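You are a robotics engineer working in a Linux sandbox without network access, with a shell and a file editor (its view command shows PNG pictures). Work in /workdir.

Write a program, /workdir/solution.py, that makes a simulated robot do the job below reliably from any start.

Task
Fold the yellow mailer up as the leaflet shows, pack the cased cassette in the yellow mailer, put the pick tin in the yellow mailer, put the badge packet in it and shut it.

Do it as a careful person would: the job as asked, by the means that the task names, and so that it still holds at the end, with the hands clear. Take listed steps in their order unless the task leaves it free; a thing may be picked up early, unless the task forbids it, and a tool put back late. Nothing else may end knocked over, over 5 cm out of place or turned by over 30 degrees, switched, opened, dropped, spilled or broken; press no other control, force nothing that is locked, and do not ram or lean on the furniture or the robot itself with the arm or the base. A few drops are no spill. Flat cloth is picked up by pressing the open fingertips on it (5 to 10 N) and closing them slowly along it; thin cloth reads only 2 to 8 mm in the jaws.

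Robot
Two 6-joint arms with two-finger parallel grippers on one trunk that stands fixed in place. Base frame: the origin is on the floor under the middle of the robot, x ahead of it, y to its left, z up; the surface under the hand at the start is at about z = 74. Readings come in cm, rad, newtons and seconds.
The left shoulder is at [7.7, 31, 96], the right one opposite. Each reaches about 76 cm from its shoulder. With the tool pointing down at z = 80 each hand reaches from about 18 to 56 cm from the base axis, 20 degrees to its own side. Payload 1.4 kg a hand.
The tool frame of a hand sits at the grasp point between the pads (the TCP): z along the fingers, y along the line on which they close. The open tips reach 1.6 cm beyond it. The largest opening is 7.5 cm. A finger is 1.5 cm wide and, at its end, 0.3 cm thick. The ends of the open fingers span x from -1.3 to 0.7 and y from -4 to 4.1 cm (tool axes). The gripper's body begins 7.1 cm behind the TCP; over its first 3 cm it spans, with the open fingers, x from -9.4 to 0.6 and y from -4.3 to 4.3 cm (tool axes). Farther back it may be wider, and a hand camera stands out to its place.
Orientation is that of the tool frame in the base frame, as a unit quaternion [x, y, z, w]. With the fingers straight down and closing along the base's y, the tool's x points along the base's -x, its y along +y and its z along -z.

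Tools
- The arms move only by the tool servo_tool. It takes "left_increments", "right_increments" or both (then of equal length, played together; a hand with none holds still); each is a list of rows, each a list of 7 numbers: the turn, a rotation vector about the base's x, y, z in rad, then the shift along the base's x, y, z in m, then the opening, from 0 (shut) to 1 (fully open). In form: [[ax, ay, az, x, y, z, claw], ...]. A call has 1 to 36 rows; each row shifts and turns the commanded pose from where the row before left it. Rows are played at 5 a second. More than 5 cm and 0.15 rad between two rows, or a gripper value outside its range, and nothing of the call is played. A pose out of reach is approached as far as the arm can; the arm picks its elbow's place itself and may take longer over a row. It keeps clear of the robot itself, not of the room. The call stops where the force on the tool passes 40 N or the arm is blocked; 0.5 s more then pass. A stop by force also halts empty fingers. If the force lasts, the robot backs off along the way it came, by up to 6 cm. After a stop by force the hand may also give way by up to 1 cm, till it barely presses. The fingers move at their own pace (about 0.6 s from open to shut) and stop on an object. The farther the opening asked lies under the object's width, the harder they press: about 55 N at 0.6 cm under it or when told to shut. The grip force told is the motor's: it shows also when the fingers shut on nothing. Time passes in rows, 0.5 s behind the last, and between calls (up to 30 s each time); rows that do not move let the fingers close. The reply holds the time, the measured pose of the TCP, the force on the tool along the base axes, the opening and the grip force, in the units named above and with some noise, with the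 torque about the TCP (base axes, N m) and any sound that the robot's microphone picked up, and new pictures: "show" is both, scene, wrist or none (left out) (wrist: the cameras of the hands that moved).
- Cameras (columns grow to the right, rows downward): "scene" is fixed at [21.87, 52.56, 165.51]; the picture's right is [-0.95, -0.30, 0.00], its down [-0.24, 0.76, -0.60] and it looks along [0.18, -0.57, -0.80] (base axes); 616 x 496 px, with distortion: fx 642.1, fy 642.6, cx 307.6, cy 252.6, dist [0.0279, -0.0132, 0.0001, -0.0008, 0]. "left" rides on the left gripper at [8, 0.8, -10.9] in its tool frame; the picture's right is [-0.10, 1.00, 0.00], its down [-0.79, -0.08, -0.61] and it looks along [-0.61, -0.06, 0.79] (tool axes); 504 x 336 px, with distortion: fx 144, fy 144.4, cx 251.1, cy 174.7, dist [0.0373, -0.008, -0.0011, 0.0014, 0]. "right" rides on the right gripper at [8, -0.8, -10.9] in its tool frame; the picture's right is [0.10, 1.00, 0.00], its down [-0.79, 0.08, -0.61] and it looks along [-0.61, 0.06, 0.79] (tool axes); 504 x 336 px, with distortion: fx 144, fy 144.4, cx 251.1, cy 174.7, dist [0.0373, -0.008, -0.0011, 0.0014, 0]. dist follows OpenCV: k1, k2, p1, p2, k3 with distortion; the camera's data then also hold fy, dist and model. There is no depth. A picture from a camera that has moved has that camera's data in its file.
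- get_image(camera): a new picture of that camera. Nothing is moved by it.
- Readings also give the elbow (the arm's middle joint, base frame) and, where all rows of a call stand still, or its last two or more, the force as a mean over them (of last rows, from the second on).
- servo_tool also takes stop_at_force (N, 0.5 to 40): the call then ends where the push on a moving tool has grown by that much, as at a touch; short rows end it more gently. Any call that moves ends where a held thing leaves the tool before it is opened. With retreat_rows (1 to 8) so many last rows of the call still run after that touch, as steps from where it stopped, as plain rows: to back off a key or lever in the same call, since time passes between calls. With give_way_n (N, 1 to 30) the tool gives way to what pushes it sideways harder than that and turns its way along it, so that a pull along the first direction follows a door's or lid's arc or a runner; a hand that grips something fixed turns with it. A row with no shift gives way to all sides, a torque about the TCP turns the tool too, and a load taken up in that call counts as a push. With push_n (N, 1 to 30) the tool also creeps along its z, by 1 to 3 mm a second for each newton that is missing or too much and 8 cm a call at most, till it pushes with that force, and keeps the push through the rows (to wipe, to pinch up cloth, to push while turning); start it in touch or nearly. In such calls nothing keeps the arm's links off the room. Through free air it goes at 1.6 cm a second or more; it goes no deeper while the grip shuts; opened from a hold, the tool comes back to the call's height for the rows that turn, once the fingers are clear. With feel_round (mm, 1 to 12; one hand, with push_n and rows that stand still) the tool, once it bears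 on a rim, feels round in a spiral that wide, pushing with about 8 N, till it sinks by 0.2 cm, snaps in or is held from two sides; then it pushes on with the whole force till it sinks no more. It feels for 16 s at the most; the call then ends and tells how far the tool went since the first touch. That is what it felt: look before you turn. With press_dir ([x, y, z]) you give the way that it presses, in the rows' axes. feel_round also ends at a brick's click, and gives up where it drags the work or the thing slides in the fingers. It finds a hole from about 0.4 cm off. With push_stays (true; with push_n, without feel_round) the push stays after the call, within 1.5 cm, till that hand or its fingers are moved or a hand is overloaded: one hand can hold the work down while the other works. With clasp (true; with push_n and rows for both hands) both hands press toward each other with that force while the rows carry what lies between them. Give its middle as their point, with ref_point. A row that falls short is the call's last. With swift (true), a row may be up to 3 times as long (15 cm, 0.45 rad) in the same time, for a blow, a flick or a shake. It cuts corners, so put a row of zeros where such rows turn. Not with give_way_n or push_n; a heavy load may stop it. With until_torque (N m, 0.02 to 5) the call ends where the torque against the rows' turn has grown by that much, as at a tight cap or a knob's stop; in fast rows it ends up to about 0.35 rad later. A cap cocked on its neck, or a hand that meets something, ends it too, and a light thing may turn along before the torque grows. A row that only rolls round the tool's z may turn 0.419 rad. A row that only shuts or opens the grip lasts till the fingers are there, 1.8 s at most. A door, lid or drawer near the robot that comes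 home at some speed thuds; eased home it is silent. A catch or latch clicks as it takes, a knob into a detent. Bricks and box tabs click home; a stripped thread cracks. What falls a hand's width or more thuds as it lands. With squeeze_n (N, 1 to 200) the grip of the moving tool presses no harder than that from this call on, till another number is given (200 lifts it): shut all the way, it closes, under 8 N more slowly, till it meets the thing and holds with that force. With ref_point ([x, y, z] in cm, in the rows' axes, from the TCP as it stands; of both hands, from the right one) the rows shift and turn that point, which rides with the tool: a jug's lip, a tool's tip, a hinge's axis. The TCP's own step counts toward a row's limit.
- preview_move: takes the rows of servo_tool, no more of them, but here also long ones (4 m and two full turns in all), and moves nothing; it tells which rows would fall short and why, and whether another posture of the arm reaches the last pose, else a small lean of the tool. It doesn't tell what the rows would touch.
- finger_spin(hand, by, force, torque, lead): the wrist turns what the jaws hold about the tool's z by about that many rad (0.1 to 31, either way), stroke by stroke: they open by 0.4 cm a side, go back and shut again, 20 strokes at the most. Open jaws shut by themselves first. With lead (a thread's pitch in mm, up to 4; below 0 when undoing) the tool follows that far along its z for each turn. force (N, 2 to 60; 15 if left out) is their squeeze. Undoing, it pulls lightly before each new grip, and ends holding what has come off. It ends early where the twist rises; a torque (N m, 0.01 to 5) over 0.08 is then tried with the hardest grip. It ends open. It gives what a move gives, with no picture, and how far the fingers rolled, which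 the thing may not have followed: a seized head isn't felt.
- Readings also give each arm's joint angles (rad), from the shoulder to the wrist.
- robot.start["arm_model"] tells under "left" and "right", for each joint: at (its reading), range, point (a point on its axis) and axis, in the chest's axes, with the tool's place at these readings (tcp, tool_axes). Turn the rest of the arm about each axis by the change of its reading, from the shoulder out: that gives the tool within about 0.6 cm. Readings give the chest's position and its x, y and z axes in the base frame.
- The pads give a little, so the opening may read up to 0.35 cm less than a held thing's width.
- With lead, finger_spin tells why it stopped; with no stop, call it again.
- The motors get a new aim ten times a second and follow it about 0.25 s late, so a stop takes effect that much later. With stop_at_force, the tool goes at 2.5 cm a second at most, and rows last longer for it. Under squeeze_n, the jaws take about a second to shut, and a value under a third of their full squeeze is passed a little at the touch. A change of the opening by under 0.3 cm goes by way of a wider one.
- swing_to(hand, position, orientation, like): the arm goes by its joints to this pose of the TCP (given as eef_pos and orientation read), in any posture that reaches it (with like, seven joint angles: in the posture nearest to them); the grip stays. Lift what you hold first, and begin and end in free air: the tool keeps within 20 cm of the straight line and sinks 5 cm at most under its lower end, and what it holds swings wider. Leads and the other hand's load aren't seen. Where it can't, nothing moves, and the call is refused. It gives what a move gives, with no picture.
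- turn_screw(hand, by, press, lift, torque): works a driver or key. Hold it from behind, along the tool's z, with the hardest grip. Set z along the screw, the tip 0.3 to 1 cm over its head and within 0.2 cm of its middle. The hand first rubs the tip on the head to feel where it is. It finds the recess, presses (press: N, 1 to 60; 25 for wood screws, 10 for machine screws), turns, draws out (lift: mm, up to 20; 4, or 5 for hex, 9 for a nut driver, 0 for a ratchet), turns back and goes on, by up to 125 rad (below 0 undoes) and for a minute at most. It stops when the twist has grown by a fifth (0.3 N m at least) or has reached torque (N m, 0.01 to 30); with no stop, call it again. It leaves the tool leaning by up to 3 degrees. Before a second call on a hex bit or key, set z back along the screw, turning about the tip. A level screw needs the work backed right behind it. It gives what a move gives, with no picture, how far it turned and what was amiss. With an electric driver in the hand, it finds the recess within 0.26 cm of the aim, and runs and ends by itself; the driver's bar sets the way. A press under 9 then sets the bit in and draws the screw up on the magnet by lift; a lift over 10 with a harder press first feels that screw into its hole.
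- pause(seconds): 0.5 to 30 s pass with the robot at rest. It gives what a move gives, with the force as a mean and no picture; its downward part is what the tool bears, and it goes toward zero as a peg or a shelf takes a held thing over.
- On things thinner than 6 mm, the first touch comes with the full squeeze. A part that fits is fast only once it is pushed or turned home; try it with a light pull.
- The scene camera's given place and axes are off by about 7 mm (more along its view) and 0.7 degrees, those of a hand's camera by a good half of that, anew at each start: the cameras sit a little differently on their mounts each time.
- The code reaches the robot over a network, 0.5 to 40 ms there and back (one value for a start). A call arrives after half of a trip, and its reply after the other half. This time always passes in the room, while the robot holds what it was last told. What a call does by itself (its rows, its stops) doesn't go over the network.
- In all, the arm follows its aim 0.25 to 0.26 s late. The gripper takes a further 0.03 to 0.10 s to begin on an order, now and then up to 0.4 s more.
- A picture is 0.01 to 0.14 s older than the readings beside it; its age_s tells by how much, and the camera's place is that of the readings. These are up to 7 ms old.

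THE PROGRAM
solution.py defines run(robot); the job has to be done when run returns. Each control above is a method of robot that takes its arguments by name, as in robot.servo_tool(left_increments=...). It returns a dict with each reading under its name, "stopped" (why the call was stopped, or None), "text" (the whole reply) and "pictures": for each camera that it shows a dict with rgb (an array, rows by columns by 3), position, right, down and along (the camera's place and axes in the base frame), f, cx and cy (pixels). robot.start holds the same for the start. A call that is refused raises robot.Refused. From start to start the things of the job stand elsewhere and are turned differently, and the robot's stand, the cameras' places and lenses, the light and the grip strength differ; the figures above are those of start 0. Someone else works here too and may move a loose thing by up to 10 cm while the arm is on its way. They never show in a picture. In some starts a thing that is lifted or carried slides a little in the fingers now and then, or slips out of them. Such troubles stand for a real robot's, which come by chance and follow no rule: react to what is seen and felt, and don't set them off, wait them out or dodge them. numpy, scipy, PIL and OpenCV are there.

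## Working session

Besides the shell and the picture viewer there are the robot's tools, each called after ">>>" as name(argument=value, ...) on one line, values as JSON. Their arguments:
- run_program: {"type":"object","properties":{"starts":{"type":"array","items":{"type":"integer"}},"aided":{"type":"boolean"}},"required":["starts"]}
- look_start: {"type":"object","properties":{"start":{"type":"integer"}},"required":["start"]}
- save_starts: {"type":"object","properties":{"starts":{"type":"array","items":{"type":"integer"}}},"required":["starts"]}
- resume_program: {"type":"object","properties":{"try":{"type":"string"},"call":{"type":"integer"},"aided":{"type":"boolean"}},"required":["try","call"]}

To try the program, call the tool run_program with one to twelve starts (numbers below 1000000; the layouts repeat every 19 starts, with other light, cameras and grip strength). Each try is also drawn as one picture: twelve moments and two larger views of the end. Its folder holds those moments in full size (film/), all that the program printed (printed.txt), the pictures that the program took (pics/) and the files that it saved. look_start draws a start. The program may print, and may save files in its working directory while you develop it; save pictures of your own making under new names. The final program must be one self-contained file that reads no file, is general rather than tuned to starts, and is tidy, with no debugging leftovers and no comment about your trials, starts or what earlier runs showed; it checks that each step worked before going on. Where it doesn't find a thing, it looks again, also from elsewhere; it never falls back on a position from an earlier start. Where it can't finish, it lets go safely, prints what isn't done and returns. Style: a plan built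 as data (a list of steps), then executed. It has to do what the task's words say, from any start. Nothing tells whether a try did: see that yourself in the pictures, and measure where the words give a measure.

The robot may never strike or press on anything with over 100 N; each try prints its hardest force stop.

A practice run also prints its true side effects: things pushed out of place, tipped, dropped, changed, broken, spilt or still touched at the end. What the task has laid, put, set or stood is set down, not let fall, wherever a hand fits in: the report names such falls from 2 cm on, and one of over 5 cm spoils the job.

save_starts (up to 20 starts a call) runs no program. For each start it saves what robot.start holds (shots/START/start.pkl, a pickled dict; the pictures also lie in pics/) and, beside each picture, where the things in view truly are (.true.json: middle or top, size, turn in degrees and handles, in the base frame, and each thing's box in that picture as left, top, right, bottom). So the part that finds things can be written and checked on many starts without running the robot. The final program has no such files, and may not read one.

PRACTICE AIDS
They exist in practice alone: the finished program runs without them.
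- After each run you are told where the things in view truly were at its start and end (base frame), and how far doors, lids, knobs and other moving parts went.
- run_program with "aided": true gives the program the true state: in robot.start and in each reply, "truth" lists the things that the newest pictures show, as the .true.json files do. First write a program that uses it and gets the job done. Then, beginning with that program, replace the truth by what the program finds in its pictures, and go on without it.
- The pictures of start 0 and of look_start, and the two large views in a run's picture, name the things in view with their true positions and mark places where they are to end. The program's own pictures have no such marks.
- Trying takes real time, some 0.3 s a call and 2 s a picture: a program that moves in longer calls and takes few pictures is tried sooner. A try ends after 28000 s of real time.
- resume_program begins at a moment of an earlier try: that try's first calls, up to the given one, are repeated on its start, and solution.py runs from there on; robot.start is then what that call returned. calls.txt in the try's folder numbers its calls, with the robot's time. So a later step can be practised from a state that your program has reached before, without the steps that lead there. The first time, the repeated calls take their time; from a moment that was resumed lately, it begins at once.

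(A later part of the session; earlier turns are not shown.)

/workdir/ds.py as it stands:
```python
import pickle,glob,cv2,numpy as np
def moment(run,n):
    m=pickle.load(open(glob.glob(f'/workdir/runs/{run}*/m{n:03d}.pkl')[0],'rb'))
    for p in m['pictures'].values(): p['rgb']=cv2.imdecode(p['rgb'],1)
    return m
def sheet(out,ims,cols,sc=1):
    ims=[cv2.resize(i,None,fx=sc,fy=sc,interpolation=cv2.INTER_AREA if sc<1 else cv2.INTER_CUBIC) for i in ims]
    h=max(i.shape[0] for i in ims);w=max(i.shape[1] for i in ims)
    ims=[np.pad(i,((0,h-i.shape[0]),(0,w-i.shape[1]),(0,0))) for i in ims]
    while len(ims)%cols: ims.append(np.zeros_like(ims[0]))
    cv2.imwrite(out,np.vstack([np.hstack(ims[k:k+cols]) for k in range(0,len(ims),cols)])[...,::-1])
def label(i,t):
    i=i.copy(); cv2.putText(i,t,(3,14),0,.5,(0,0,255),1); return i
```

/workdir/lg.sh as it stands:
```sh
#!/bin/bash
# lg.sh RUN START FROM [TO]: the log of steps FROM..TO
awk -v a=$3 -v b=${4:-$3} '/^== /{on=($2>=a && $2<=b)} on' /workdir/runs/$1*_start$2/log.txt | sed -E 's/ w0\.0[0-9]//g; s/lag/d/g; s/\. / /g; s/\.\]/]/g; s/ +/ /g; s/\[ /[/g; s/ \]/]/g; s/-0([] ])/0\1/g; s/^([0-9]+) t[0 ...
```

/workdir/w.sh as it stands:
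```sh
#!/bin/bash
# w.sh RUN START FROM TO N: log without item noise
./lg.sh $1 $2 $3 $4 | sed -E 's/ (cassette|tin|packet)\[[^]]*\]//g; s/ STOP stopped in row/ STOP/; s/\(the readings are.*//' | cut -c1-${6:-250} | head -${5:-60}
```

```bash
cd /workdir && cat dev/d_sight.py
```

```text
# ---------------------------------------------------------------- pictures

def beads(*rods):
    """Rows of (x, y, z, radius) strung along rods, each given by its two end balls."""
    return np.vstack([np.linspace(a, b, 2 + int(np.linalg.norm(np.subtract(a, b)[:3]) / min(a[3], b[3])))
                      for a, b in rods])


def arm_balls(arm, pose, opening):
    """Balls that cover an arm whose tool is at this pose."""
    joints, axes = arm.links(arm.solve(arm.command_for(pose))[0])[:2]
    motor = joints[4] + 6.5 * np.sign(arm.axes[4, 0]) * axes[4]
    links = beads(*[([*a, 6.0], [*b, 5.5]) for a, b in zip(joints[:3], joints[1:4])],
                  ([*joints[3], 4.5], [*motor, 4.5]), ([*joints[4], 4.0], [*motor, 4.5]))
    rods = [((-4.4, 0, -11, 3.6), (-4.4, 0, -21, 4.0)), ((0, 0, -11, 1.2), (8, 0, -11, 1.2)),
            ((8, -0.8, -11, 2.2), (8, 0.8, -11, 2.2))]
    rods += [((x, -3.6, -8.3, 2.3), (x, 3.6, -8.3, 2.3)) for x in (-1, -4.4, -7.8)]
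    rods += [((0, sign * (opening / 2 + 0.2), 1.1, 1.0), (x, sign * (opening / 2 + 1.3), -6.2, 2.0))
             for sign in (-1, 1) for x in (-0.5, -3.5, -6.5)]
    hand = beads(*rods)
    return np.vstack([links, np.c_[carry(pose, hand[:, :3]), hand[:, 3]]])


def robot_balls(hands):
    """Balls that cover the robot, to tell which parts of a picture it hides."""
    shelf = beads(*[((x, -40, 83.2, 4.8), (x, 40, 83.2, 4.8)) for x in (12.7, 6, -1)])
    return np.vstack([shelf, *[arm_balls(hands.arm[side], hands.pose(side), hands.width(side)) for side in SIDES]])


class View:
    """A picture with its camera, and how the errors of arms and mounts displace that camera."""

    COARSE = 4

    def __init__(self, picture, slope, errors, balls):
        self.rgb = cv2.GaussianBlur(picture["rgb"].astype(np.float32), (0, 0), 0.6)
        self.given = frame(picture["position"], np.c_[picture["right"], picture["down"], picture["along"]])
        self.lens = np.array([[picture["f"], 0, picture["cx"]], [0, picture["fy"], picture["cy"]], [0, 0, 1]])
        self.dist = np.array(picture["dist"], float)
        self.slope = slope
        self.displace(slope @ errors)
        green, blue = self.rgb[..., 1], self.rgb[..., 2]
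        yellow = (np.minimum(green, self.rgb[..., 0]) - blue) / (green + 12)
        self.layers = np.dstack([yellow, np.log(green + 12), self.clear_range(balls)])
        some = self.rgb[::6, ::6].reshape(-1, 3)
        grey = some[(some.min(1) > 0.62 * some.max(1)) & (some.min(1) > 50) & (some.max(1) < 245)]
        white = np.median(np.r_[grey / grey[:, 1:2], np.ones((20, 3))], 0)
        self.hsv = cv2.cvtColor((self.rgb / white / 255).astype(np.float32), cv2.COLOR_RGB2HSV)

    def displace(self, six):
        self.pose = frame(self.given[:3, 3] + six[:3], spin(six[3:]) @ self.given[:3, :3])
        self.eye = self.pose[:3, 3]

    def rays(self, pixels):
        flat = cv2.undistortPoints(np.asarray(pixels, float).reshape(-1, 1, 2), self.lens, self.dist)[:, 0]
        rays = np.c_[flat, np.ones(len(flat))] @ self.pose[:3, :3].T
        return rays / np.linalg.norm(rays, axis=1, keepdims=True)

    def pixels(self, points):
        """Where points show in the picture; far outside it if they are not in front of the lens."""
        local = carry(invert(self.pose), points)
        depth = np.maximum(local[..., 2], 1e-3)
        x, y = local[..., 0] / depth, local[..., 1] / depth
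        k1, k2, p1, p2, _ = self.dist
        r2 = x * x + y * y
        radial = 1 + k1 * r2 + k2 * r2 * r2
        flat = np.stack([x * radial + 2 * p1 * x * y + p2 * (r2 + 2 * x * x),
                         y * radial + 2 * p2 * x * y + p1 * (r2 + 2 * y * y)], -1)
        limit = 1.1 * np.sum((self.lens[:2, 2] / self.lens[0, 0]) ** 2)
        return np.where((r2 < limit)[..., None], flat * np.diag(self.lens)[:2] + self.lens[:2, 2], -1e4)

    def clear_range(self, balls):
        """For each pixel, how far the camera sees before the robot is in the way."""
        height, width = self.rgb.shape[:2]
        grid = (np.mgrid[:height // self.COARSE, :width // self.COARSE] + 0.5) * self.COARSE - 0.5
        rays = self.rays(np.dstack(grid[::-1]))
        clear = np.full(len(rays), 500.0)
        for *centre, radius in balls:
            centre = centre - self.eye
            distance = np.linalg.norm(centre)
            if distance > radius + 2.5:
                covered = rays @ centre > np.sqrt(distance ** 2 - radius ** 2)
                clear[covered] = np.minimum(clear[covered], distance - radius / 2)
        clear = clear.reshape(grid.shape[1:]).astype(np.float32)
        return cv2.resize(clear, (width, height), interpolation=cv2.INTER_NEAREST)

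    def sample(self, pixels, layers=None):
        pixels = pixels.astype(np.float32)
        return cv2.remap(self.layers if layers is None else layers, pixels[..., 0], pixels[..., 1], cv2.INTER_LINEAR)


# ---------------------------------------------------------------- finding the mailer

class Outline:
    """Points along the edges of all panels, and a map that tells which panel lies where in the blank."""

    SCALE, MARGIN = 10, 36
    NAMES = list(PANELS)
    GRID = np.array([[x, y, 0] for x in np.arange(-24, 25, 3) for y in np.arange(-12, 32, 2.5)], float)

    def __init__(self):
        self.map = np.full([2 * self.SCALE * self.MARGIN] * 2, 255, np.uint8)
        owner, points, tangents = [], [], []
        for index, (_, _, _, corners) in enumerate(PANELS.values()):
            corners = np.array(corners, float)
            cv2.fillPoly(self.map, [np.round((corners + self.MARGIN) * self.SCALE).astype(np.int32)], index)
            for a, b in zip(corners, np.roll(corners, -1, 0)):
                count = int(np.linalg.norm(b - a) / 0.8)
                for share in (np.arange(count) + 0.5) / max(count, 1):
                    owner.append(index)
                    points.append([*(a + share * (b - a)), CARD / 2])
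                    tangents.append([*unit(b - a), 0])
        self.owner, self.points, self.tangents = np.array(owner), np.array(points), np.array(tangents)
        self.hangs_on = np.eye(len(PANELS), dtype=bool)
        for index, (parent, *_) in enumerate(PANELS.values()):
            if parent:
                self.hangs_on[index] |= self.hangs_on[self.NAMES.index(parent)]

    def panel_at(self, xy):
        cells = np.clip(np.round((xy + self.MARGIN) * self.SCALE), 0, len(self.map) - 1).astype(int)
        return self.map[cells[..., 1], cells[..., 0]]

    def first_hit(self, poses, eye, targets):
        """The first panel on the way from the eye through each target, and how far past the target it is."""
        rotations = poses[:, :3, :3]
        origins = np.einsum("kji,kj->ki", rotations, eye - poses[:, :3, 3])[:, None]
        rays = (targets - eye) @ rotations
        share = (CARD / 2 - origins[..., 2]) / (rays[..., 2] + 1e-9)
        hit = self.panel_at(origins[..., :2] + share[..., None] * rays[..., :2]) == np.arange(len(poses))[:, None]
        share = np.where(hit & (share > 0), share, np.inf)
        return share.argmin(0), (share.min(0) - 1) * np.linalg.norm(targets - eye, axis=1)

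    def edges(self, poses, eye, among=None):
        """Visible edge points: their panel, place, the way across the edge, and whether no card is behind."""
        chosen = slice(None) if among is None else among[self.owner]
        owner = self.owner[chosen]
        rotations = poses[owner, :3, :3]
        points = np.einsum("nij,nj->ni", rotations, self.points[chosen]) + poses[owner, :3, 3]
        tangents = np.einsum("nij,nj->ni", rotations, self.tangents[chosen])
        normals = rotations[:, :, 2]
        across = np.cross(tangents, points - eye)
        broadside = np.linalg.norm(across, axis=1) / np.linalg.norm(points - eye, axis=1)
        across /= np.linalg.norm(across, axis=1, keepdims=True)
        across *= np.sign((across * np.cross(tangents, normals)).sum(1))[:, None]
        inner = points - 0.1 * across
        points = points + CARD / 2 * normals * np.clip(4 * (across * normals).sum(1), -1, 1)[:, None]
        behind, beyond = self.first_hit(poses, eye, points + 0.3 * across)
        level = (abs((poses[behind, :3, 2] * normals).sum(1)) > 0.95) & (abs(beyond) < 1.5)
        seen = (self.first_hit(poses, eye, inner)[1] > -0.5) & (beyond > -0.7) & ~level & (broadside > 0.3)
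        return owner[seen], points[seen], across[seen], np.isinf(beyond[seen])


def edge_profiles(view, points, across, free, reach):
    """Searches across each edge point: offsets in cm, edge strength at each, and the pixels to a cm."""
    centre = view.pixels(points)
    step = (view.pixels(points + 0.02 * across) - centre) / 0.02
    scale = np.linalg.norm(step, axis=1, keepdims=True) + 1e-6
    span = np.clip(scale * reach, 2.0, 45.0)
    offsets = np.linspace(-1, 1, 25) * span
    half = np.maximum(1.3, span / 12)
    before, after = (view.sample(centre[:, None] + (offsets + shift)[..., None] * (step / scale)[:, None])
                     for shift in (-half, half))
    rim = (before[..., 0] - after[..., 0] - 0.08) / 0.25 * (before[..., 0] > 0.45)
    fold = (abs(before[..., 1] - after[..., 1]) - 0.04) / 0.2 * (np.minimum(before, after)[..., 0] > 0.4)
    shown = np.minimum(before, after)[..., 2] > np.linalg.norm(points - view.eye, axis=1)[:, None]
    shown &= shown[:, 12:13]
    return offsets / scale, np.maximum(np.where(free[:, None], rim, fold), 0) * shown, scale[:, 0], shown[:, 12]


class Mailer:
    """What is known of the mailer, and of the errors of arms and cameras, from all pictures so far."""

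    PER_ARM = len(Kinematics.SPREAD)
    WOBBLE = np.r_[[0.09] * 3, np.radians([0.16] * 3)]

    def __init__(self, hands):
        self.hands = hands
        self.outline = Outline()
        self.pose = frame((38, 0, TABLE))
        self.folds, self.locked = dict.fromkeys(PANELS, 0.0), {"base"}
        spread = np.r_[Kinematics.SPREAD, Kinematics.SPREAD, [0.6] * 3, np.radians([0.5] * 3)]
        self.errors, self.certainty = np.zeros(len(spread)), np.diag(spread ** -2.0)

    def columns(self, side):
        first = list(SIDES).index(side) * self.PER_ARM
        return slice(first, first + self.PER_ARM)

    def view(self, camera, picture):
        slope = np.zeros((6, len(self.errors)))
        if camera in SIDES:
            arm = self.hands.arm[camera]
            tool, part = arm.sensitivity(arm.solve(self.hands.read_pose(camera))[0])
            part = lever(picture["position"] - tool[:3, 3]) @ part
            part[:, -6:] = np.kron(np.eye(2), tool[:3, :3])
            slope[:, self.columns(camera)] = part
        else:
            slope[:, -6:] = np.eye(6)
        return View(picture, slope, self.errors, robot_balls(self.hands))

    def covers(self, points):
        """Which points, given in the mailer's frame, lie under the flat blank."""
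        return self.outline.panel_at(points[..., :2]) < 255

    def panel_poses(self, **changed):
        return np.array([self.pose @ placement(name, {**self.folds, **changed}) for name in PANELS])

    def search(self, views, radius, swing):
        """Finds the mailer on the table, within a radius and a turn of where it was, by the yellow in the pictures."""
        owner = self.outline.panel_at(Outline.GRID[:, :2])
        flat, owner = Outline.GRID[owner < 255], owner[owner < 255]
        poses = np.array([placement(name, self.folds) for name in PANELS])[owner]
        points = np.einsum("nij,nj->ni", poses[:, :3, :3], flat) + poses[:, :3, 3]
        for cell, angle in ((2.5, 10), (1, 3)):
            steps = np.arange(-round(radius / cell), round(radius / cell) + 1) * cell
            shifts, best = np.array([[x, y, 0] for x in steps for y in steps]), (-np.inf, None)
            for yaw in np.arange(-round(swing / angle), round(swing / angle) + 1) * angle:
                pose = level(self.pose) @ frame(rotation=turn(Z, yaw))
                places, score = carry(pose, points) + shifts[:, None], 0
                for view in views:
                    seen = view.sample(view.pixels(places))
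                    shown = seen[..., 2] > np.linalg.norm(places - view.eye, axis=2)
                    score = score + (np.clip((seen[..., 0] - 0.55) * 10, -1, 1) * shown).sum(1)
                best = max(best, (score.max(), frame(shifts[score.argmax()]) @ pose), key=lambda entry: entry[0])
            self.pose, radius, swing = best[1], 3, 9

    def track(self, views, doubt, ranges):
        """Fits the pose, known to within doubt, and the folds named in ranges; tells if the pictures bear it out."""
        pose, folds = self.pose, self.folds
        spread = (doubt, doubt, 0.1, 1, 1, 3 * doubt)
        rockings = (0, folds["back wall"]) if 8 < folds["back wall"] < 70 else (0,)
        for radius in (0, 12):
            fits = []
            for rocked in rockings:
                self.pose, self.folds = level(pose), {**folds, "base": rocked}
                if radius:
                    self.search(views, radius, 40)
                loose = self.settle(views, spread, ranges)
                found, count = np.array([self.support([view]) for view in views]).T
                fits.append((found.sum() / (count.sum() + 15), self.pose, self.folds, loose, found > 0.5 * count))
            share, self.pose, self.folds, loose, agrees = max(fits, key=lambda entry: entry[0])
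            if share > 0.55:
                good = [view for view, agreed in zip(views, agrees) if agreed]
                self.errors, self.certainty = self.fit(good, (1, 0.6, 0.4, 0.3), spread, loose)
                for side in SIDES:
                    self.hands.arm[side].error = self.errors[self.columns(side)]
                for view in views:
                    view.displace(view.slope @ self.errors)
                return True
        self.pose, self.folds = pose, folds
        return False

    def settle(self, views, spread, ranges):
        """Fits the sure panels first, then each unsure fold, then all together; returns the slack of the folds."""
        loose = dict.fromkeys(("base", "back wall"), 8) if self.folds["base"] else {}
        ranges = {name: limits for name, limits in ranges.items() if name not in loose}
        sure = ~self.outline.hangs_on[:, [Outline.NAMES.index(name) for name in ranges]].any(1)
        self.fit(views, np.geomspace(1.5 * spread[0] + 0.5, 0.5, int(5 + 2 * spread[0])), spread, loose, sure)
        guesses = [{}]
        if any(PANELS[name][0] in ranges for name in ranges):
            guesses += [dict(zip(ranges, ends)) for ends in zip(*ranges.values())]
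        self.folds.update(max((self.scan(views, ranges, guess) for guess in guesses), key=lambda entry: entry[0])[1])
        loose.update(dict.fromkeys(ranges, 6))
        self.fit(views, (1, 0.7, 0.5, 0.4), spread, loose)
        return loose

    def support(self, views, name=None, **changed):
        """How many of the visible edge points of a panel and those on it lie on an edge, and how many there are."""
        among = self.outline.hangs_on[:, Outline.NAMES.index(name or "base")]
        poses, found, count = self.panel_poses(**changed), 0.0, 0
        for view in views:
            _, points, across, free = self.outline.edges(poses, view.eye, among)
            if len(points):
                offsets, strength, _, shown = edge_profiles(view, points, across, free, 0.3)
                found += (np.minimum(strength, 1) * (1 - 0.3 * np.linspace(-1, 1, 25) ** 2)).max(1).sum()
                count += shown.sum()
        return found, count

    def scan(self, views, ranges, guess):
        """From a guess, finds fold by fold the angles that the pictures bear out best; returns a score and these."""
        folds = dict(guess)
        for name, (low, high) in ranges.items():
            angles = np.arange(low, high + 1, 4.0)
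            found, count = np.array([self.support(views, name, **{**folds, name: angle}) for angle in angles]).T
            folds[name] = angles[np.argmax(found - 0.45 * count - abs(angles - self.folds[name]) / 30)]
        found, count = self.support(views, **folds)
        return found - 0.45 * count, folds

    def fit(self, views, reaches, doubt, loose=(), among=None):
        """Moves pose and folds onto the edges seen, and returns what these tell of the errors."""
        known, first = len(self.errors), 6 + len(PANELS)
        slack = [dict(loose).get(name, 0.05 if name in self.locked else 1.5) for name in PANELS]
        spread = np.r_[doubt[:3], np.radians([*doubt[3:], *slack]), np.ones(known), np.tile(self.WOBBLE, len(views))]
        shared = slice(first, first + known)
        prior = np.diag(spread ** -2.0)
        prior[shared, shared] = self.certainty
        start, start_folds, change = self.pose, np.array(list(self.folds.values())), np.zeros(len(spread))
        for reach in reaches:
            normal, pull, poses = prior.copy(), -prior @ change, self.panel_poses()
            for index, view in enumerate(views):
                own = slice(first + known + 6 * index, first + known + 6 * index + 6)
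                view.displace(view.slope @ (self.errors + change[shared]) + change[own])
                rows, offsets, weights = self.measure(view, poses, reach, among)
                mapping = np.zeros((first + 6, len(spread)))
                mapping[:first, :first] = np.eye(first)
                mapping[first:, shared], mapping[first:, own] = view.slope, np.eye(6)
                normal += mapping.T @ (rows.T * weights @ rows) @ mapping
                pull += mapping.T @ (rows.T * weights @ offsets)
            change += np.linalg.solve(normal, pull)
            self.pose = frame(start[:3, 3] + change[:3], spin(change[3:6]) @ start[:3, :3])
            self.folds = dict(zip(PANELS, start_folds + np.degrees(change[6:first])))
        return self.errors + change[shared], np.linalg.inv(np.linalg.inv(normal)[shared, shared])

    def measure(self, view, poses, reach, among):
        """Offsets of the edges in a picture, their weights, and how pose, folds and camera would move them."""
        owner, points, across, free = self.outline.edges(poses, view.eye, among)
        offsets, strength, scale, _ = edge_profiles(view, points, across, free, reach)
        peak = np.minimum(strength, 1.5) * (1 - 0.6 * np.linspace(-1, 1, 25) ** 2)
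        near = abs(np.arange(25) - peak.argmax(1)[:, None]) <= 1 + 12 / np.clip(scale * reach, 2, 45)[:, None]
        offset = (offsets * near * strength ** 3).sum(1) / ((near * strength ** 3).sum(1) + 1e-9)
        noise = (0.6 / scale) ** 2 + np.where(free, 0.12, 0.3) ** 2 + (0.25 * reach) ** 2
        weights = np.minimum(peak.max(1), 1) / noise / (1 + offset ** 2 / (0.1 * reach ** 2 + (0.8 / scale) ** 2))
        moment = np.cross(points, across)
        hinges = np.zeros((len(points), len(PANELS)))
        for index, (_, outward, crease, _) in enumerate(PANELS.values()):
            axis, pivot = poses[index, :3, :3] @ np.cross(outward, Z), carry(poses[index], outward * crease)
            hinges[:, index] = (moment - np.cross(pivot, across)) @ axis * self.outline.hangs_on[owner, index]
        rows = np.c_[across, moment - np.cross(self.pose[:3, 3], across), hinges,
                     -across, np.cross(view.eye, across) - moment]
        return rows, offset, weights
```

```bash
cd /workdir && ./w.sh 077 78 22 23 48 230
```

```text
== 22 fold the lid's wings in call 491 t 676
 LOOK43 pics..180 ok 0.88/1005 0.4s M[40.9 -1.1 73.7 -90.3] err[0.2 -0.4 -0.3] 
495 1904 R[16 6.7 18] d[0.2 -0.1 -0.2] F[0 -1 -1] w5.01 L[-16 6.5 17.9] d[-0.2 0.1 -0.1] F[1 -2 0] w5.05
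 LOOK44 pics..183 ok 0.87/802 0.4s M[40.8 -1.3 73.9 -90.3] err[0.1 -0.6 -0.3] 
499 1906 R[12.7 7.5 14.6] d[-0.1 0 -0.2] F[0 -1 2] w5.01 L[-12.6 7.3 14.5] d[0 0.2 -0.1] F[-1 -4 1] w5.05
500 1907 R[12.5 7.1 14.8] d[0.1 -0.3 -0.3] F[1 -2 0] w0.21 L[-12.6 6.9 14.7] d[0 -0.1 -0.2] F[-1 -1 0] w0.23 | rlw=8 llw=8
501 1910 R[8.3 3.6 15.3] d[-0.3 -0.6 -0.4] F[6 0 -1] w0.23 L[-7.6 2.8 15.3] d[-0.3 0.1 -0.4] F[-5 -3 0] w0.23 | rlw=95 llw=87 M[40.9 -1.5 74.2 -87 0]
 LOOK45 pics..186 ok 0.76/822 1.4s M[41 -1.9 74 -87.8] err[0.1 -0.4 -0.8] lid=-2(-1) rlw=94(95) llw=88(87)
505 1914 R[7.9 2.9 15.2] d[-0.4 -0.9 -0.6] F[6 4 -1] w0.21 L[-7.9 2.7 15.4] d[0.1 -0.1 -0.8] F[-6 -5 2] w0.22 !left hand out of reach, row 1 (row 1: the arm would meet the other arm; short by 0.6 cm an
# Trouble (fold the lid's wings in): the arms fell short with the left hand.
506 2035>2024 R[8.2 2.9 15.2] d[-0.3 0 0] F[1 0 0] w3.02 | rlw=83
507 2035>2024 L[-8.2 2.9 15.1] d[0.2 -0.2 0.2] F[-1 -2 1] w3.00 | llw=74
508 2027>1038 R[21.7 -8.1 17.3] d[0.2 0 -0.4] F[-1 0 0] w3.99 L[-20.3 -6 16.3] d[0.2 -0.4 0.7] F[1 1 -2] w4.00 | rlw=52 llw=48
509 259>2133 R[21.9 -8 17] d[0 0 -0.1] F[-2 2 2] w3.99
510 259>2133 L[-20.1 -6.3 16.9] d[0 -0.1 0.1] F[-2 -3 -2] w4.00
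 LOOK46 pics..189 ok 0.88/1092 2.5s M[41.3 -2.3 73.8 -85.1] err[0.2 -0.5 -0.1] lid=-2(-1) tuck=44(41) rlw=49(52) llw=50(48)
# Not yet done: fold the lid's wings in.
 LOOK47 pics..192 ok 0.88/1091 0.4s M[41.3 -2.3 73.8 -85.1] err[0.2 -0.5 -0.1] 
517 1904 R[13.4 1.8 18.4] d[0.1 0 0.1] F[0 -1 0] w5.03 L[-13.4 1.7 18.5] d[-0.1 0.2 0] F[-1 -2 0] w4.98 | tuck=41
 LOOK48 pics..195 ok 0.84/982 0.4s M[41.3 -2.3 73.8 -85.3] err[0.2 -0.5 -0.3] 
521 1906 R[11.2 4.1 14.8] d[-0.1 0.1 0] F[1 -3 0] w5.03 L[-11.3 4 14.8] d[0.2 0.2 0] F[0 -1 2] w4.98
522 1907 R[11.1 4.1 14.8] d[0 0.1 0] F[0 0 0] w0.21 L[-11.1 4.1 14.9] d[0 0.1 0] F[0 -2 0] w0.22 M[41.3 -1.9 74.2 -84 0]
523 1910 R[8.2 3.1 14.9] d[-0.3 0 0] F[2 -1 -1] w0.21 L[-7.7 2.7 15.2] d[-0.2 0.4 -0.2] F[-2 -2 -2] w0.22 | rlw=95 llw=88 tuck=38 M[41.1 -2.4 74.2 -82 0]
 LOOK49 pics..198 ok 0.80/864 1.4s M[41.2 -2.8 74 -82.8] err[0.1 -0.4 -0.8] lid=-4(-2) rlw=94(95) llw=89(88)
527 1914 R[7.8 2.8 14.7] d[-0.2 -0.1 0] F[1 2 1] w0.21 L[-7.8 3 14.9] d[-0.1 0.3 -0.2] F[-2 -1 1] w0.22 | llw=93 tuck=34
 LOOK50 pics..201 ok 0.79/837 1.0s M[41.2 -2.8 74 -82.6] err[0.1 -0.3 -0.6] lid=-3(-1) rlw=95(95) llw=94(93)
531 1918 R[7.9 -1 10.8] d[-0.2 -0.2 -0.1] F[1 1 2] w0.21 L[-7.8 -0.6 11.2] d[-0.1 0 -0.1] F[0 0 1] w0.22 | rlw=92 M[41.6 -2.3 74.3 -83 1]
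# Trouble (fold the lid's wings in): the right hand cannot reach [36 -11 86].
532 2035>2024 R[8 -1 10.8] d[-0.1 0 0] F[-1 -1 1] w3.02 | rlw=87
533 2035>2026 R[7.8 -4.8 11.1] d[-0.1 -0.2 0.3] F[0 1 -4] w3.02 | lid=36
534 2035>2024 L[-7.9 -0.6 11.1] d[0 0 0.1] F[0 0 -1] w3.02 | rlw=54 llw=55
535 2035>2026 L[-7.8 -4.3 11.8] d[0.1 -0.3 0.1] F[5 0 -4] w3.02
536 2027>1038 R[20 -10.3 16.7] d[0 0.1 0.1] F[-1 -1 -1] w4.04 L[-21.8 -4.7 17] d[0.2 -0.1 -0.1] F[0 -2 -1] w4.01
537 259>2133 R[20.1 -10.2 16.7] d[0 0 0] F[-1 -2 -1] w4.04
538 259>2133 L[-21.6 -4.7 17] d[0 0 -0.1] F[-3 -2 -1] w4.01
 LOOK51 pics..204 ok 0.84/1061 3.0s M[41.6 -2.9 73.7 -83.7] err[0.1 -0.5 -0.7] lid=17(36) tuck=36(34) rlw=50(54) llw=55(55)
# Not yet done: fold the lid's wings in.
 LOOK52 pics..207 ok 0.84/1062 0.4s M[41.6 -2.9 73.7 -83.7] err[0.1 -0.5 -0.7] lid=17(36)
 LOOK53 pics..210 ok 0.84/1059 0.5s M[41.6 -2.9 73.7 -83.7] err[0.1 -0.5 -0.7] lid=17(36)
548 1800>1669 L[-9.1 -0.5 4.9] d[0.2 -1 -1.3] F[-2 0 6] w3.22 | lid=17 M[43.1 -5.7 74.1 -83 0]
549 1800>1670 L[-9.1 -0.8 4.6] d[0.1 -0.6 -1] F[-2 0 3]
# Trouble (fold the lid's wings in): the left fingers read 0.0 cm.
550 2035>2024 R[20.1 -10.1 17.4] d[0 0 0] F[0 0 1] w4.99
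551 2035>2024 L[-9.4 -0.8 4.5] d[0.3 -0.1 0.1] F[0 1 2] w3.01
552 2035>2026 L[-8.9 -3.7 7.3] d[-0.1 -0.1 0.1] F[2 1 -1] w3.01
553 2027>1038 R[20.1 -10.1 17.4] d[-0.1 0 0] F[-1 -1 0] w4.04 L[-21.9 -5.5 17] d[0.2 0.1 0.1] F[0 -1 -1] w4.01 | tuck=44
554 259>2133 R[20 -10 17.4] d[0 0 0] F[0 0 0] w4.04
555 259>2133 L[-21.9 -5.5 17] d[0.1 0.1 0.1] F[-1 -1 -1] w4.01
```

```bash
cd /workdir && ./lg.sh 077 76 18 18 | sed -E 's/ (tin|packet)\[[^]]*\]//g' | cut -c1-230 | head -75
```

```text
== 18 pack the cased cassette call 383 t 540
 SEARCH cased cassette pics..139 0.88 [44.6 -39.3 77.5 -1.6] size[10.9 1.7 6.9] err[-0.1 -0.6 0 -1.6]
386 1305>984 R[23.8 4.9 12.1] d[0.1 0.2 -0.4] F[0 -2 -1] w5.04
 FIT cased cassette pics..140 0.83 [44.8 -39.1 77.5 -1.6] size[10.9 1.7 6.9] err[0.1 -0.4 0 -1.6]
388 1409>1314 R[35.9 4.9 11] d[-0.2 0.2 -0.3] F[-2 -4 1] w5.04
389 1409>1315 R[36 5.1 5.1] d[-0.3 0.1 -0.4] F[0 0 2] w5.04
390 1409>1316 R[35.7 5 4.9] d[0 0.2 -0.2] F[0 0 1] w1.69 g21
391 1409>1317 R[35.6 4.8 8.2] d[0.1 0.3 0.5] F[1 -1 -3] w1.74
392 1411 R[35.6 4.8 9.5] d[-16.7 -4.8 6.3] F[0 -2 0] cassette[44.8 -35 74.8 7 0] STOP stopped in row 4 (right hand): the held thing left the tool; the c
393 259>2133 R[35.6 4.8 9.5] d[0 0 0] F[1 0 1]
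394 259>2133 L[-21.3 -6.4 16.7] d[0 0 0] F[1 0 0] w3.97
# Trouble (pack the cased cassette): the arms stopped in row 4 (right hand): the held thing left the tool; the commanded pose is now the measured one.
395 2035>2024 R[35.6 4.8 9.5] d[0 0 0] F[0 0 0] w2.98
396 2035>2026 R[35.6 4.6 13.2] d[0 0.1 0.3] F[0 -1 -2] w2.98
397 2035>2024 L[-21.3 -6.4 16.7] d[0 0 0] F[0 0 0] w4.96
398 2027>1038 R[20.6 -5.8 17.2] d[0.1 -0.2 0] F[1 2 1] w4.00 L[-21.4 -6.4 17] d[0 0.1 0.2] F[0 0 -1] w3.95
399 259>2133 R[20.6 -5.9 17.1] d[0.1 -0.1 0] F[0 4 0] w4.00
400 259>2133 L[-21.4 -6.3 17] d[0 0 0.1] F[0 -1 -1] w3.95
 LOOK36 pics..143 ok 0.85/866 0.5s M[39.9 -3.3 73.8 -90.4] err[0.2 -0.4 -0.4] 
# Not yet done: pack the cased cassette.
404 1401>1386 R[0 -2.1 12.2] d[-0.1 0.2 -0.2] F[2 -1 0] w4.00
 LOOK37 pics..146 ok 0.86/894 0.4s M[39.9 -3.3 73.8 -90.6] err[0.2 -0.4 -0.6] 
408 1401>1390 R[15.8 -4.2 14] d[0.2 0.3 0.1] F[-3 5 2] w4.00
409 1391>1038 R[20.5 -5.8 16.9] d[0.2 -0.1 0.1] F[-2 2 1] w4.00
 SEARCH cased cassette pics..148 0.90 [44.7 -35.5 74.8 7.2] size[10.9 6.9 1.7] err[-0.1 -0.5 0 0.2]
412 1305>984 R[32 5 7.8] d[0.2 0.1 0] F[0 -1 1] w7.49
 FIT cased cassette pics..149 0.90 [44.8 -35.5 74.8 7.2] size[10.9 6.9 1.7] err[0 -0.5 0 0.2]
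414 1409>1314 R[32.1 5.3 7] d[0.1 -0.2 -0.2] F[0 -2 2] w7.49
415 1409>1315 R[33.5 5.6 0.9] d[0.3 -0.1 -0.2] F[0 -2 2] w7.49 cassette[45.1 -36.4 74.8 9 0]
416 1409>1316 R[33.6 5.6 0.9] d[0.1 -0.1 -0.2] F[0 1 2] w6.82 g21
417 1409>1317 R[33.5 5.1 4.2] d[0.2 0.3 0.5] F[1 2 -6] w6.82 g21 cassette[44.6 -36.6 78.1 8 1]
418 1411 R[19.2 -1.2 11.5] d[-0.2 0.1 0.3] F[1 -1 -1] w6.82 g21 cassette[38.8 -22.4 85.5 90 2]
 LOOK38 pics..152 ok 0.66/698 0.4s M[39.9 -3.5 73.8 -90.6] err[0.2 -0.6 -0.6] 
422 1415>1324 R[0 -0.2 10.9] d[-0.1 0.2 0] F[2 -3 0] w6.82 g21 cassette[39.8 -3.4 84.8 91 1]
423 1415>1327 R[-1.3 1.7 6.9] d[1.1 -1.7 -2] F[-2 2 2] w6.82 g22 cassette[41.7 -2 80.8 91 4]
424 1416 R[31.9 4.9 5.3] d[0.1 0.2 0.2] F[0 -3 -1] w6.82 g21 cassette[44.5 -35 79.4 9 1]
425 1341>1324 R[31.9 5.1 4.5] d[0.1 0 0] F[-1 -5 1] w6.82 g21 cassette[44.7 -35 78.7 9 1]
426 1341>1327 R[31.9 5 4.5] d[0.1 0.1 0] F[-1 0 0] w6.82 g21
427 1341>1327 R[31.9 5.1 2.6] d[0.1 0 -0.1] F[0 1 0] w6.82 g22 cassette[44.7 -35.1 76.7 9 1]
428 1341>1327 R[31.9 5.2 0.7] d[0.1 -0.1 -0.2] F[0 -4 2] w6.82 g21 cassette[44.8 -35.1 74.9 9 0]
429 1342>1336 R[31.9 5.2 0.7] d[0.1 -0.1 -0.2] F[0 0 1] w7.49
430 1342>1337 R[31.9 5.2 4.1] d[0.1 -0.1 0.5] F[-1 0 -2] w7.49
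# Trouble (pack the cased cassette): the cased cassette does not go down into the box.
431 2035>2024 R[31.9 5.2 4.1] d[0.1 0 0] F[0 -1 1] w7.49
432 2035>2026 R[32 4.1 7.7] d[0.2 -0.2 0.1] F[1 5 -2] w7.49
433 2035>2024 L[-21.3 -6.2 17.2] d[0 0 0] F[1 1 1] w4.97
434 2027>1038 R[20.6 -5.7 16.8] d[0.1 -0.2 0.2] F[1 2 -2] w3.99 L[-21.3 -6.2 17.2] d[0 0 0] F[0 0 -1] w3.99
435 259>2133 R[20.6 -5.8 16.8] d[0 0 0.2] F[-1 1 0] w3.99
436 259>2133 L[-21.3 -6.2 17.2] d[0 0 0] F[0 1 0] w3.99
 LOOK39 pics..155 ok 0.85/868 0.5s M[40 -3.3 73.8 -90.1] err[0.2 -0.3 -0.1] 
# Not yet done: pack the cased cassette.
440 1401>1386 R[0.1 -1.9 12.1] d[-0.1 0 -0.1] F[2 -1 0] w3.99
 LOOK40 pics..158 ok 0.86/898 0.4s M[39.9 -3.3 73.8 -90.3] err[0.1 -0.3 -0.3] 
444 1401>1390 R[16.1 -3.6 14] d[-0.1 -0.3 0] F[-2 4 -1] w3.99
445 1391>1038 R[20.7 -5.8 17.1] d[0 -0.3 -0.1] F[-2 4 0] w3.99
 SEARCH cased cassette pics..160 0.90 [44.7 -35.6 74.8 7.6] size[10.9 6.9 1.7] err[-0.1 -0.5 0 -1.4]
448 1305>984 R[32.3 4.7 7.8] d[0 0.1 -0.1] F[0 -2 -1] w7.50
 FIT cased cassette pics..161 0.89 [44.7 -35.6 74.8 7.6] size[10.9 6.9 1.7] err[-0.1 -0.5 0 -1.4]
450 1409>1314 R[32.2 5.1 7] d[0 -0.2 -0.3] F[0 -4 1] w7.50
451 1409>1315 R[33.8 5.2 0.8] d[0 0 -0.1] F[-2 -7 2] w7.50 cassette[45.2 -36.5 74.8 9 0]
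452 1409>1316 R[33.8 5.3 0.8] d[0 -0.1 -0.1] F[1 0 0] w6.85 g21
453 1409>1317 R[33.7 4.8 4.2] d[0.1 0.3 0.6] F[0 3 -3] w6.85 g21 cassette[44.8 -36.7 78.1 9 1]
454 1411 R[19.1 -1.1 11.5] d[-0.1 0.1 0.3] F[-1 6 -1] w6.85 g21 cassette[39 -22.1 85.6 91 1]
 LOOK41 pics..164 ok 0.66/702 0.3s M[40 -3.5 73.8 -90.4] err[0.2 -0.5 -0.4] 
458 1415>1324 R[0.1 0 10.8] d[-0.1 0 0.1] F[4 -7 -1] w6.85 g20 cassette[40 -3.2 84.8 91 1]
459 1415>1327 R[-1.3 1.8 6.7] d[1.2 -1.7 -1.8] F[1 0 2] w6.85 g21 cassette[41.9 -1.9 80.8 91 5]
460 1416 R[31.9 4.6 5.4] d[0.2 0.3 0.1] F[0 -3 0] w6.81 g26 cassette[44.5 -35 79 9 4]
461 1341>1324 R[32 4.8 4.6] d[0.1 0.1 -0.1] F[0 3 0] w6.81 g25 cassette[44.7 -35.1 78.2 9 4]
462 1341>1327 R[32 4.8 4.6] d[0.1 0.2 0] F[0 1 1] w6.81 g25
463 1341>1327 R[32 4.8 2.6] d[0.1 0.1 -0.1] F[0 0 0] w6.81 g25 cassette[44.7 -35.1 76.1 9 4]
464 1341>1327 R[32 5.1 1.2] d[0.1 -0.1 -0.7] F[0 0 3] w6.81 g25 cassette[45 -35.2 74.8 9 0]
465 1342>1336 R[32 5.1 1.3] d[0.1 -0.1 -0.7] F[1 1 1] w7.51
466 1342>1337 R[32.1 4.9 4.2] d[0 0 0.4] F[0 5 -3] w7.51
# Trouble (pack the cased cassette): the cased cassette does not go down into the box.
467 2035>2024 R[32.1 4.9 4.1] d[0 0 0] F[0 -1 -1] w7.51
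```

```bash
cd /workdir && ls runs/077_start76 runs/077_start76/film; ls runs/077_start76/pics | sed -n 295,310p; ./lg.sh 077 76 18 18 | sed -E 's/ (tin|packet)\[[^]]*\]//g' | cut -c1-230 | grep -A3 '1415>1324' | head -40; cat mont.py
```

```text
runs/077_start76:
calls.txt
film
film.png
log.txt
looks.pkl
pics
printed.txt
solution.py
states.pkl

runs/077_start76/film:
00_0s.png
01_303s.png
02_561s.png
03_690s.png
04_786s.png
05_833s.png
06_888s.png
07_920s.png
08_983s.png
09_1017s.png
10_1050s.png
11_1063s.png
430_right.json
430_right.png
431_left.json
431_left.png
434_scene.json
434_scene.png
435_right.json
435_right.png
437_right.json
437_right.png
443_scene.json
443_scene.png
444_right.json
444_right.png
445_left.json
445_left.png
422 1415>1324 R[0 -0.2 10.9] d[-0.1 0.2 0] F[2 -3 0] w6.82 g21 cassette[39.8 -3.4 84.8 91 1]
423 1415>1327 R[-1.3 1.7 6.9] d[1.1 -1.7 -2] F[-2 2 2] w6.82 g22 cassette[41.7 -2 80.8 91 4]
424 1416 R[31.9 4.9 5.3] d[0.1 0.2 0.2] F[0 -3 -1] w6.82 g21 cassette[44.5 -35 79.4 9 1]
425 1341>1324 R[31.9 5.1 4.5] d[0.1 0 0] F[-1 -5 1] w6.82 g21 cassette[44.7 -35 78.7 9 1]
--
458 1415>1324 R[0.1 0 10.8] d[-0.1 0 0.1] F[4 -7 -1] w6.85 g20 cassette[40 -3.2 84.8 91 1]
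459 1415>1327 R[-1.3 1.8 6.7] d[1.2 -1.7 -1.8] F[1 0 2] w6.85 g21 cassette[41.9 -1.9 80.8 91 5]
460 1416 R[31.9 4.6 5.4] d[0.2 0.3 0.1] F[0 -3 0] w6.81 g26 cassette[44.5 -35 79 9 4]
461 1341>1324 R[32 4.8 4.6] d[0.1 0.1 -0.1] F[0 3 0] w6.81 g25 cassette[44.7 -35.1 78.2 9 4]
--
494 1415>1324 R[0.1 0 10.7] d[-0.2 0 0.2] F[3 -5 -2] w6.85 g22 cassette[40.1 -3.4 84.7 92 1]
495 1415>1327 R[-1.2 1.9 6.9] d[1.1 -1.9 -2] F[1 0 2] w6.85 g22 cassette[42.1 -2.2 80.9 92 4]
496 1416 R[32 4.3 5.4] d[0.2 0.4 0.1] F[0 -2 0] w6.85 g21 cassette[44.7 -35.1 79.7 11 1]
497 1341>1324 R[32 4.7 4.6] d[0.1 0 0] F[1 1 1] w6.85 g22 cassette[45 -35.1 78.8 11 0]
--
530 1415>1324 R[-0.1 -0.1 10.8] d[0 0.1 0] F[4 -7 -1] w6.85 g21 cassette[40.2 -3.3 84.8 94 1]
531 1415>1327 R[-1.2 1.9 6.9] d[1.1 -1.8 -2.1] F[0 -1 3] w6.85 g22 M[40.2 -3.1 74.3 -87 1] cassette[42.2 -2.1 81 94 4]
532 1416 R[31.9 3.3 5.3] d[0.3 0.4 0.3] F[-1 0 -1] w6.85 g22 cassette[44.6 -35 79.5 14 1]
533 1341>1324 R[32 3.6 4.6] d[0.2 0.2 0] F[-1 -2 1] w6.85 g22 cassette[45 -35.1 78.8 14 1]
--
566 1415>1324 R[0 -0.4 10.7] d[0 0.4 0.2] F[0 2 -1] w6.80 g27 cassette[39.9 -3.2 84.2 93 5]
567 1415>1327 R[0 -0.2 4.9] d[0 0.2 -0.1] F[-1 1 0] w6.80 g26 cassette[40.1 -3.2 78.4 93 4]
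568 1415>1327 R[0 -0.2 2.9] d[0 0.2 -0.1] F[0 0 0] w6.80 g27 cassette[40 -3.2 76.4 93 4]
569 1415>1327 R[-0.3 0.1 1.7] d[0.2 -0.1 -0.9] F[1 -2 4] w6.80 g27 cassette[40.3 -2.9 75.4 93 2]
import sys,cv2,numpy as np
# usage: mont.py out cols scale files...
out,cols,sc=sys.argv[1],int(sys.argv[2]),float(sys.argv[3]); ims=[]
for f in sys.argv[4:]:
    crop=None
    if ':' in f: f,c=f.split(':'); crop=list(map(int,c.split(',')))
    i=cv2.imread(f)
    if crop: i=i[crop[1]:crop[3],crop[0]:crop[2]]
    i=cv2.resize(i,None,fx=sc,fy=sc,interpolation=cv2.INTER_CUBIC if sc>1 else cv2.INTER_AREA)
    cv2.putText(i,f.split('/')[-1][:-4],(3,14),0,.5,(255,0,0),1); ims.append(i)
h=max(i.shape[0] for i in ims);w=max(i.shape[1] for i in ims)
ims=[np.pad(i,((0,h-i.shape[0]),(0,w-i.shape[1]),(0,0))) for i in ims]
while len(ims)%cols: ims.append(np.zeros_like(ims[0]))
cv2.imwrite(out,np.vstack([np.hstack(ims[k:k+cols]) for k in range(0,len(ims),cols)]))
```

```bash
cd /workdir && ls runs/077_start76/pics | grep -E '^41[89]|^42[0-2]' ; d=runs/077_start76/pics; python3 mont.py v.png 2 1.4 $d/419_scene.png $d/420_right.png $d/421_left.png runs/077_start76/film/02_561s.png; sed -n '422,424p' runs/077_start76/calls.txt | cut -c1-600
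```

```text
422 583.3 s servo_tool
423 584.9 s servo_tool
424 589.8 s servo_tool[ WARN:0@0.013] global loadsave.cpp:275 findDecoder imread_('runs/077_start76/pics/419_scene.png'): can't open/read file: check file path/integrity
Traceback (most recent call last):
  File "/workdir/mont.py", line 9, in <module>
    i=cv2.resize(i,None,fx=sc,fy=sc,interpolation=cv2.INTER_CUBIC if sc>1 else cv2.INTER_AREA)
cv2.error: OpenCV(4.12.0) /io/opencv/modules/imgproc/src/resize.cpp:4208: error: (-215:Assertion failed) !ssize.empty() in function 'resize'
```

View /workdir/v.png

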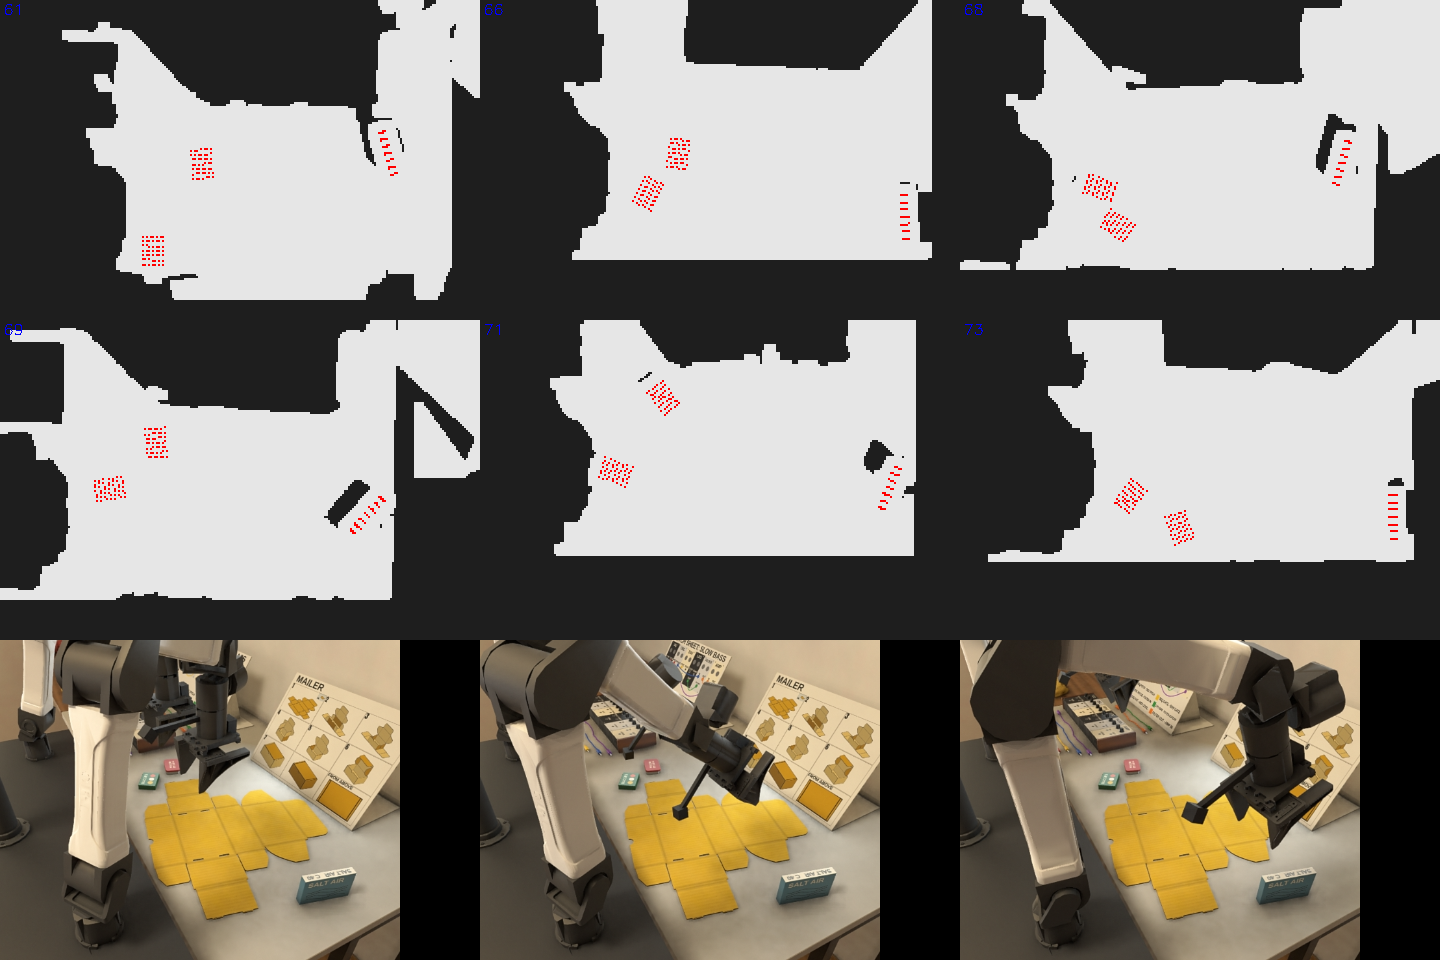

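```bash
cd /workdir && ls runs/077_start76/pics | grep png | awk 'NR>=148 && NR<=158' | tr '\n' ' '; cat rl.py | head -30
```

```text
430_right.png 431_left.png 434_scene.png 435_right.png 437_right.png 443_scene.png 444_right.png 445_left.png 461_scene.png 462_right.png 463_left.png # replay a look of a run offline: rl.py RUN START LOOK...
import sys,pickle,glob,json
for f in sorted(glob.glob('/workdir/dev/[a-i]_*.py')): exec(open(f).read())
from ds import sheet,label
np.set_printoptions(precision=1,suppress=True,linewidth=200)
src=open('/workdir/dev/x_dev.py').read(); exec(src[src.index('def short'):src.index('class Spy')])
def picture(d,n,cam):
    p=json.load(open(f'{d}/pics/{n:03d}_{cam}.json')); p={k:np.array(v) if isinstance(v,list) else v for k,v in p.items()}
    p['rgb']=cv2.imread(f'{d}/pics/{n:03d}_{cam}.png')[...,::-1]; return p
def draw(m,v,mask=False):
    im=np.clip(v.rgb,0,255).astype(np.uint8).copy()
    if mask: im[v.layers[...,2]<400]=(im[v.layers[...,2]<400]*0.7+np.array([60,0,60])).astype(np.uint8)
    o,p,a,free=m.outline.edges(m.panel_poses(),v.eye); sh=edge_profiles(v,p,a,free,0.3)[3]
    for q,f in zip(v.pixels(p)[sh],free[sh]): cv2.circle(im,(int(q[0]*8),int(q[1]*8)),8,(0,0,255) if f else (255,0,0),-1,cv2.LINE_AA,3)
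    return im
def replay(run,start,k):
    d=glob.glob(f'/workdir/runs/{run}*_start{start}')[0]; L=unplain(pickle.load(open(d+'/looks.pkl','rb'))[k])
    st=unplain(next(iter(pickle.load(open(d+'/states.pkl','rb')).values())))
    class R: start={**L['reading'],**st['start']}
    H=Hands(R); m=Mailer(H); vars(m).update(L['mailer']); m.locked.add('base')
    for h in SIDES: H.arm[h].error=m.errors[m.columns(h)]
    off=len(glob.glob(d+'/pics/*_*.png'))
    calls=open(d+'/calls.txt').read().splitlines(); total=sum('get_image' in c for c in calls[st['call']:])
    files=sorted(int(f.split('/')[-1].split('_')[0]) for f in glob.glob(d+'/pics/*.png'))
    V=[m.view(c,picture(d,files[n-1-total],c)) for c,n in L['pics'].items()]
    A={k[14:].replace(' flap',''):t['now'] for k,t in L['truth'].items() if 'now' in t and k.startswith('yellow')}
    return m,V,L,A
if __name__=='__main__':
    ims=[]
    for k in map(int,sys.argv[3:]):
```

```bash
cd /workdir && python3 rl.py 077 76 38
```

```text
38 True 0.66 [39.9 -3.5 73.8] -91 ([39.7, -2.9, 74.1], -90.0, 0) 
```

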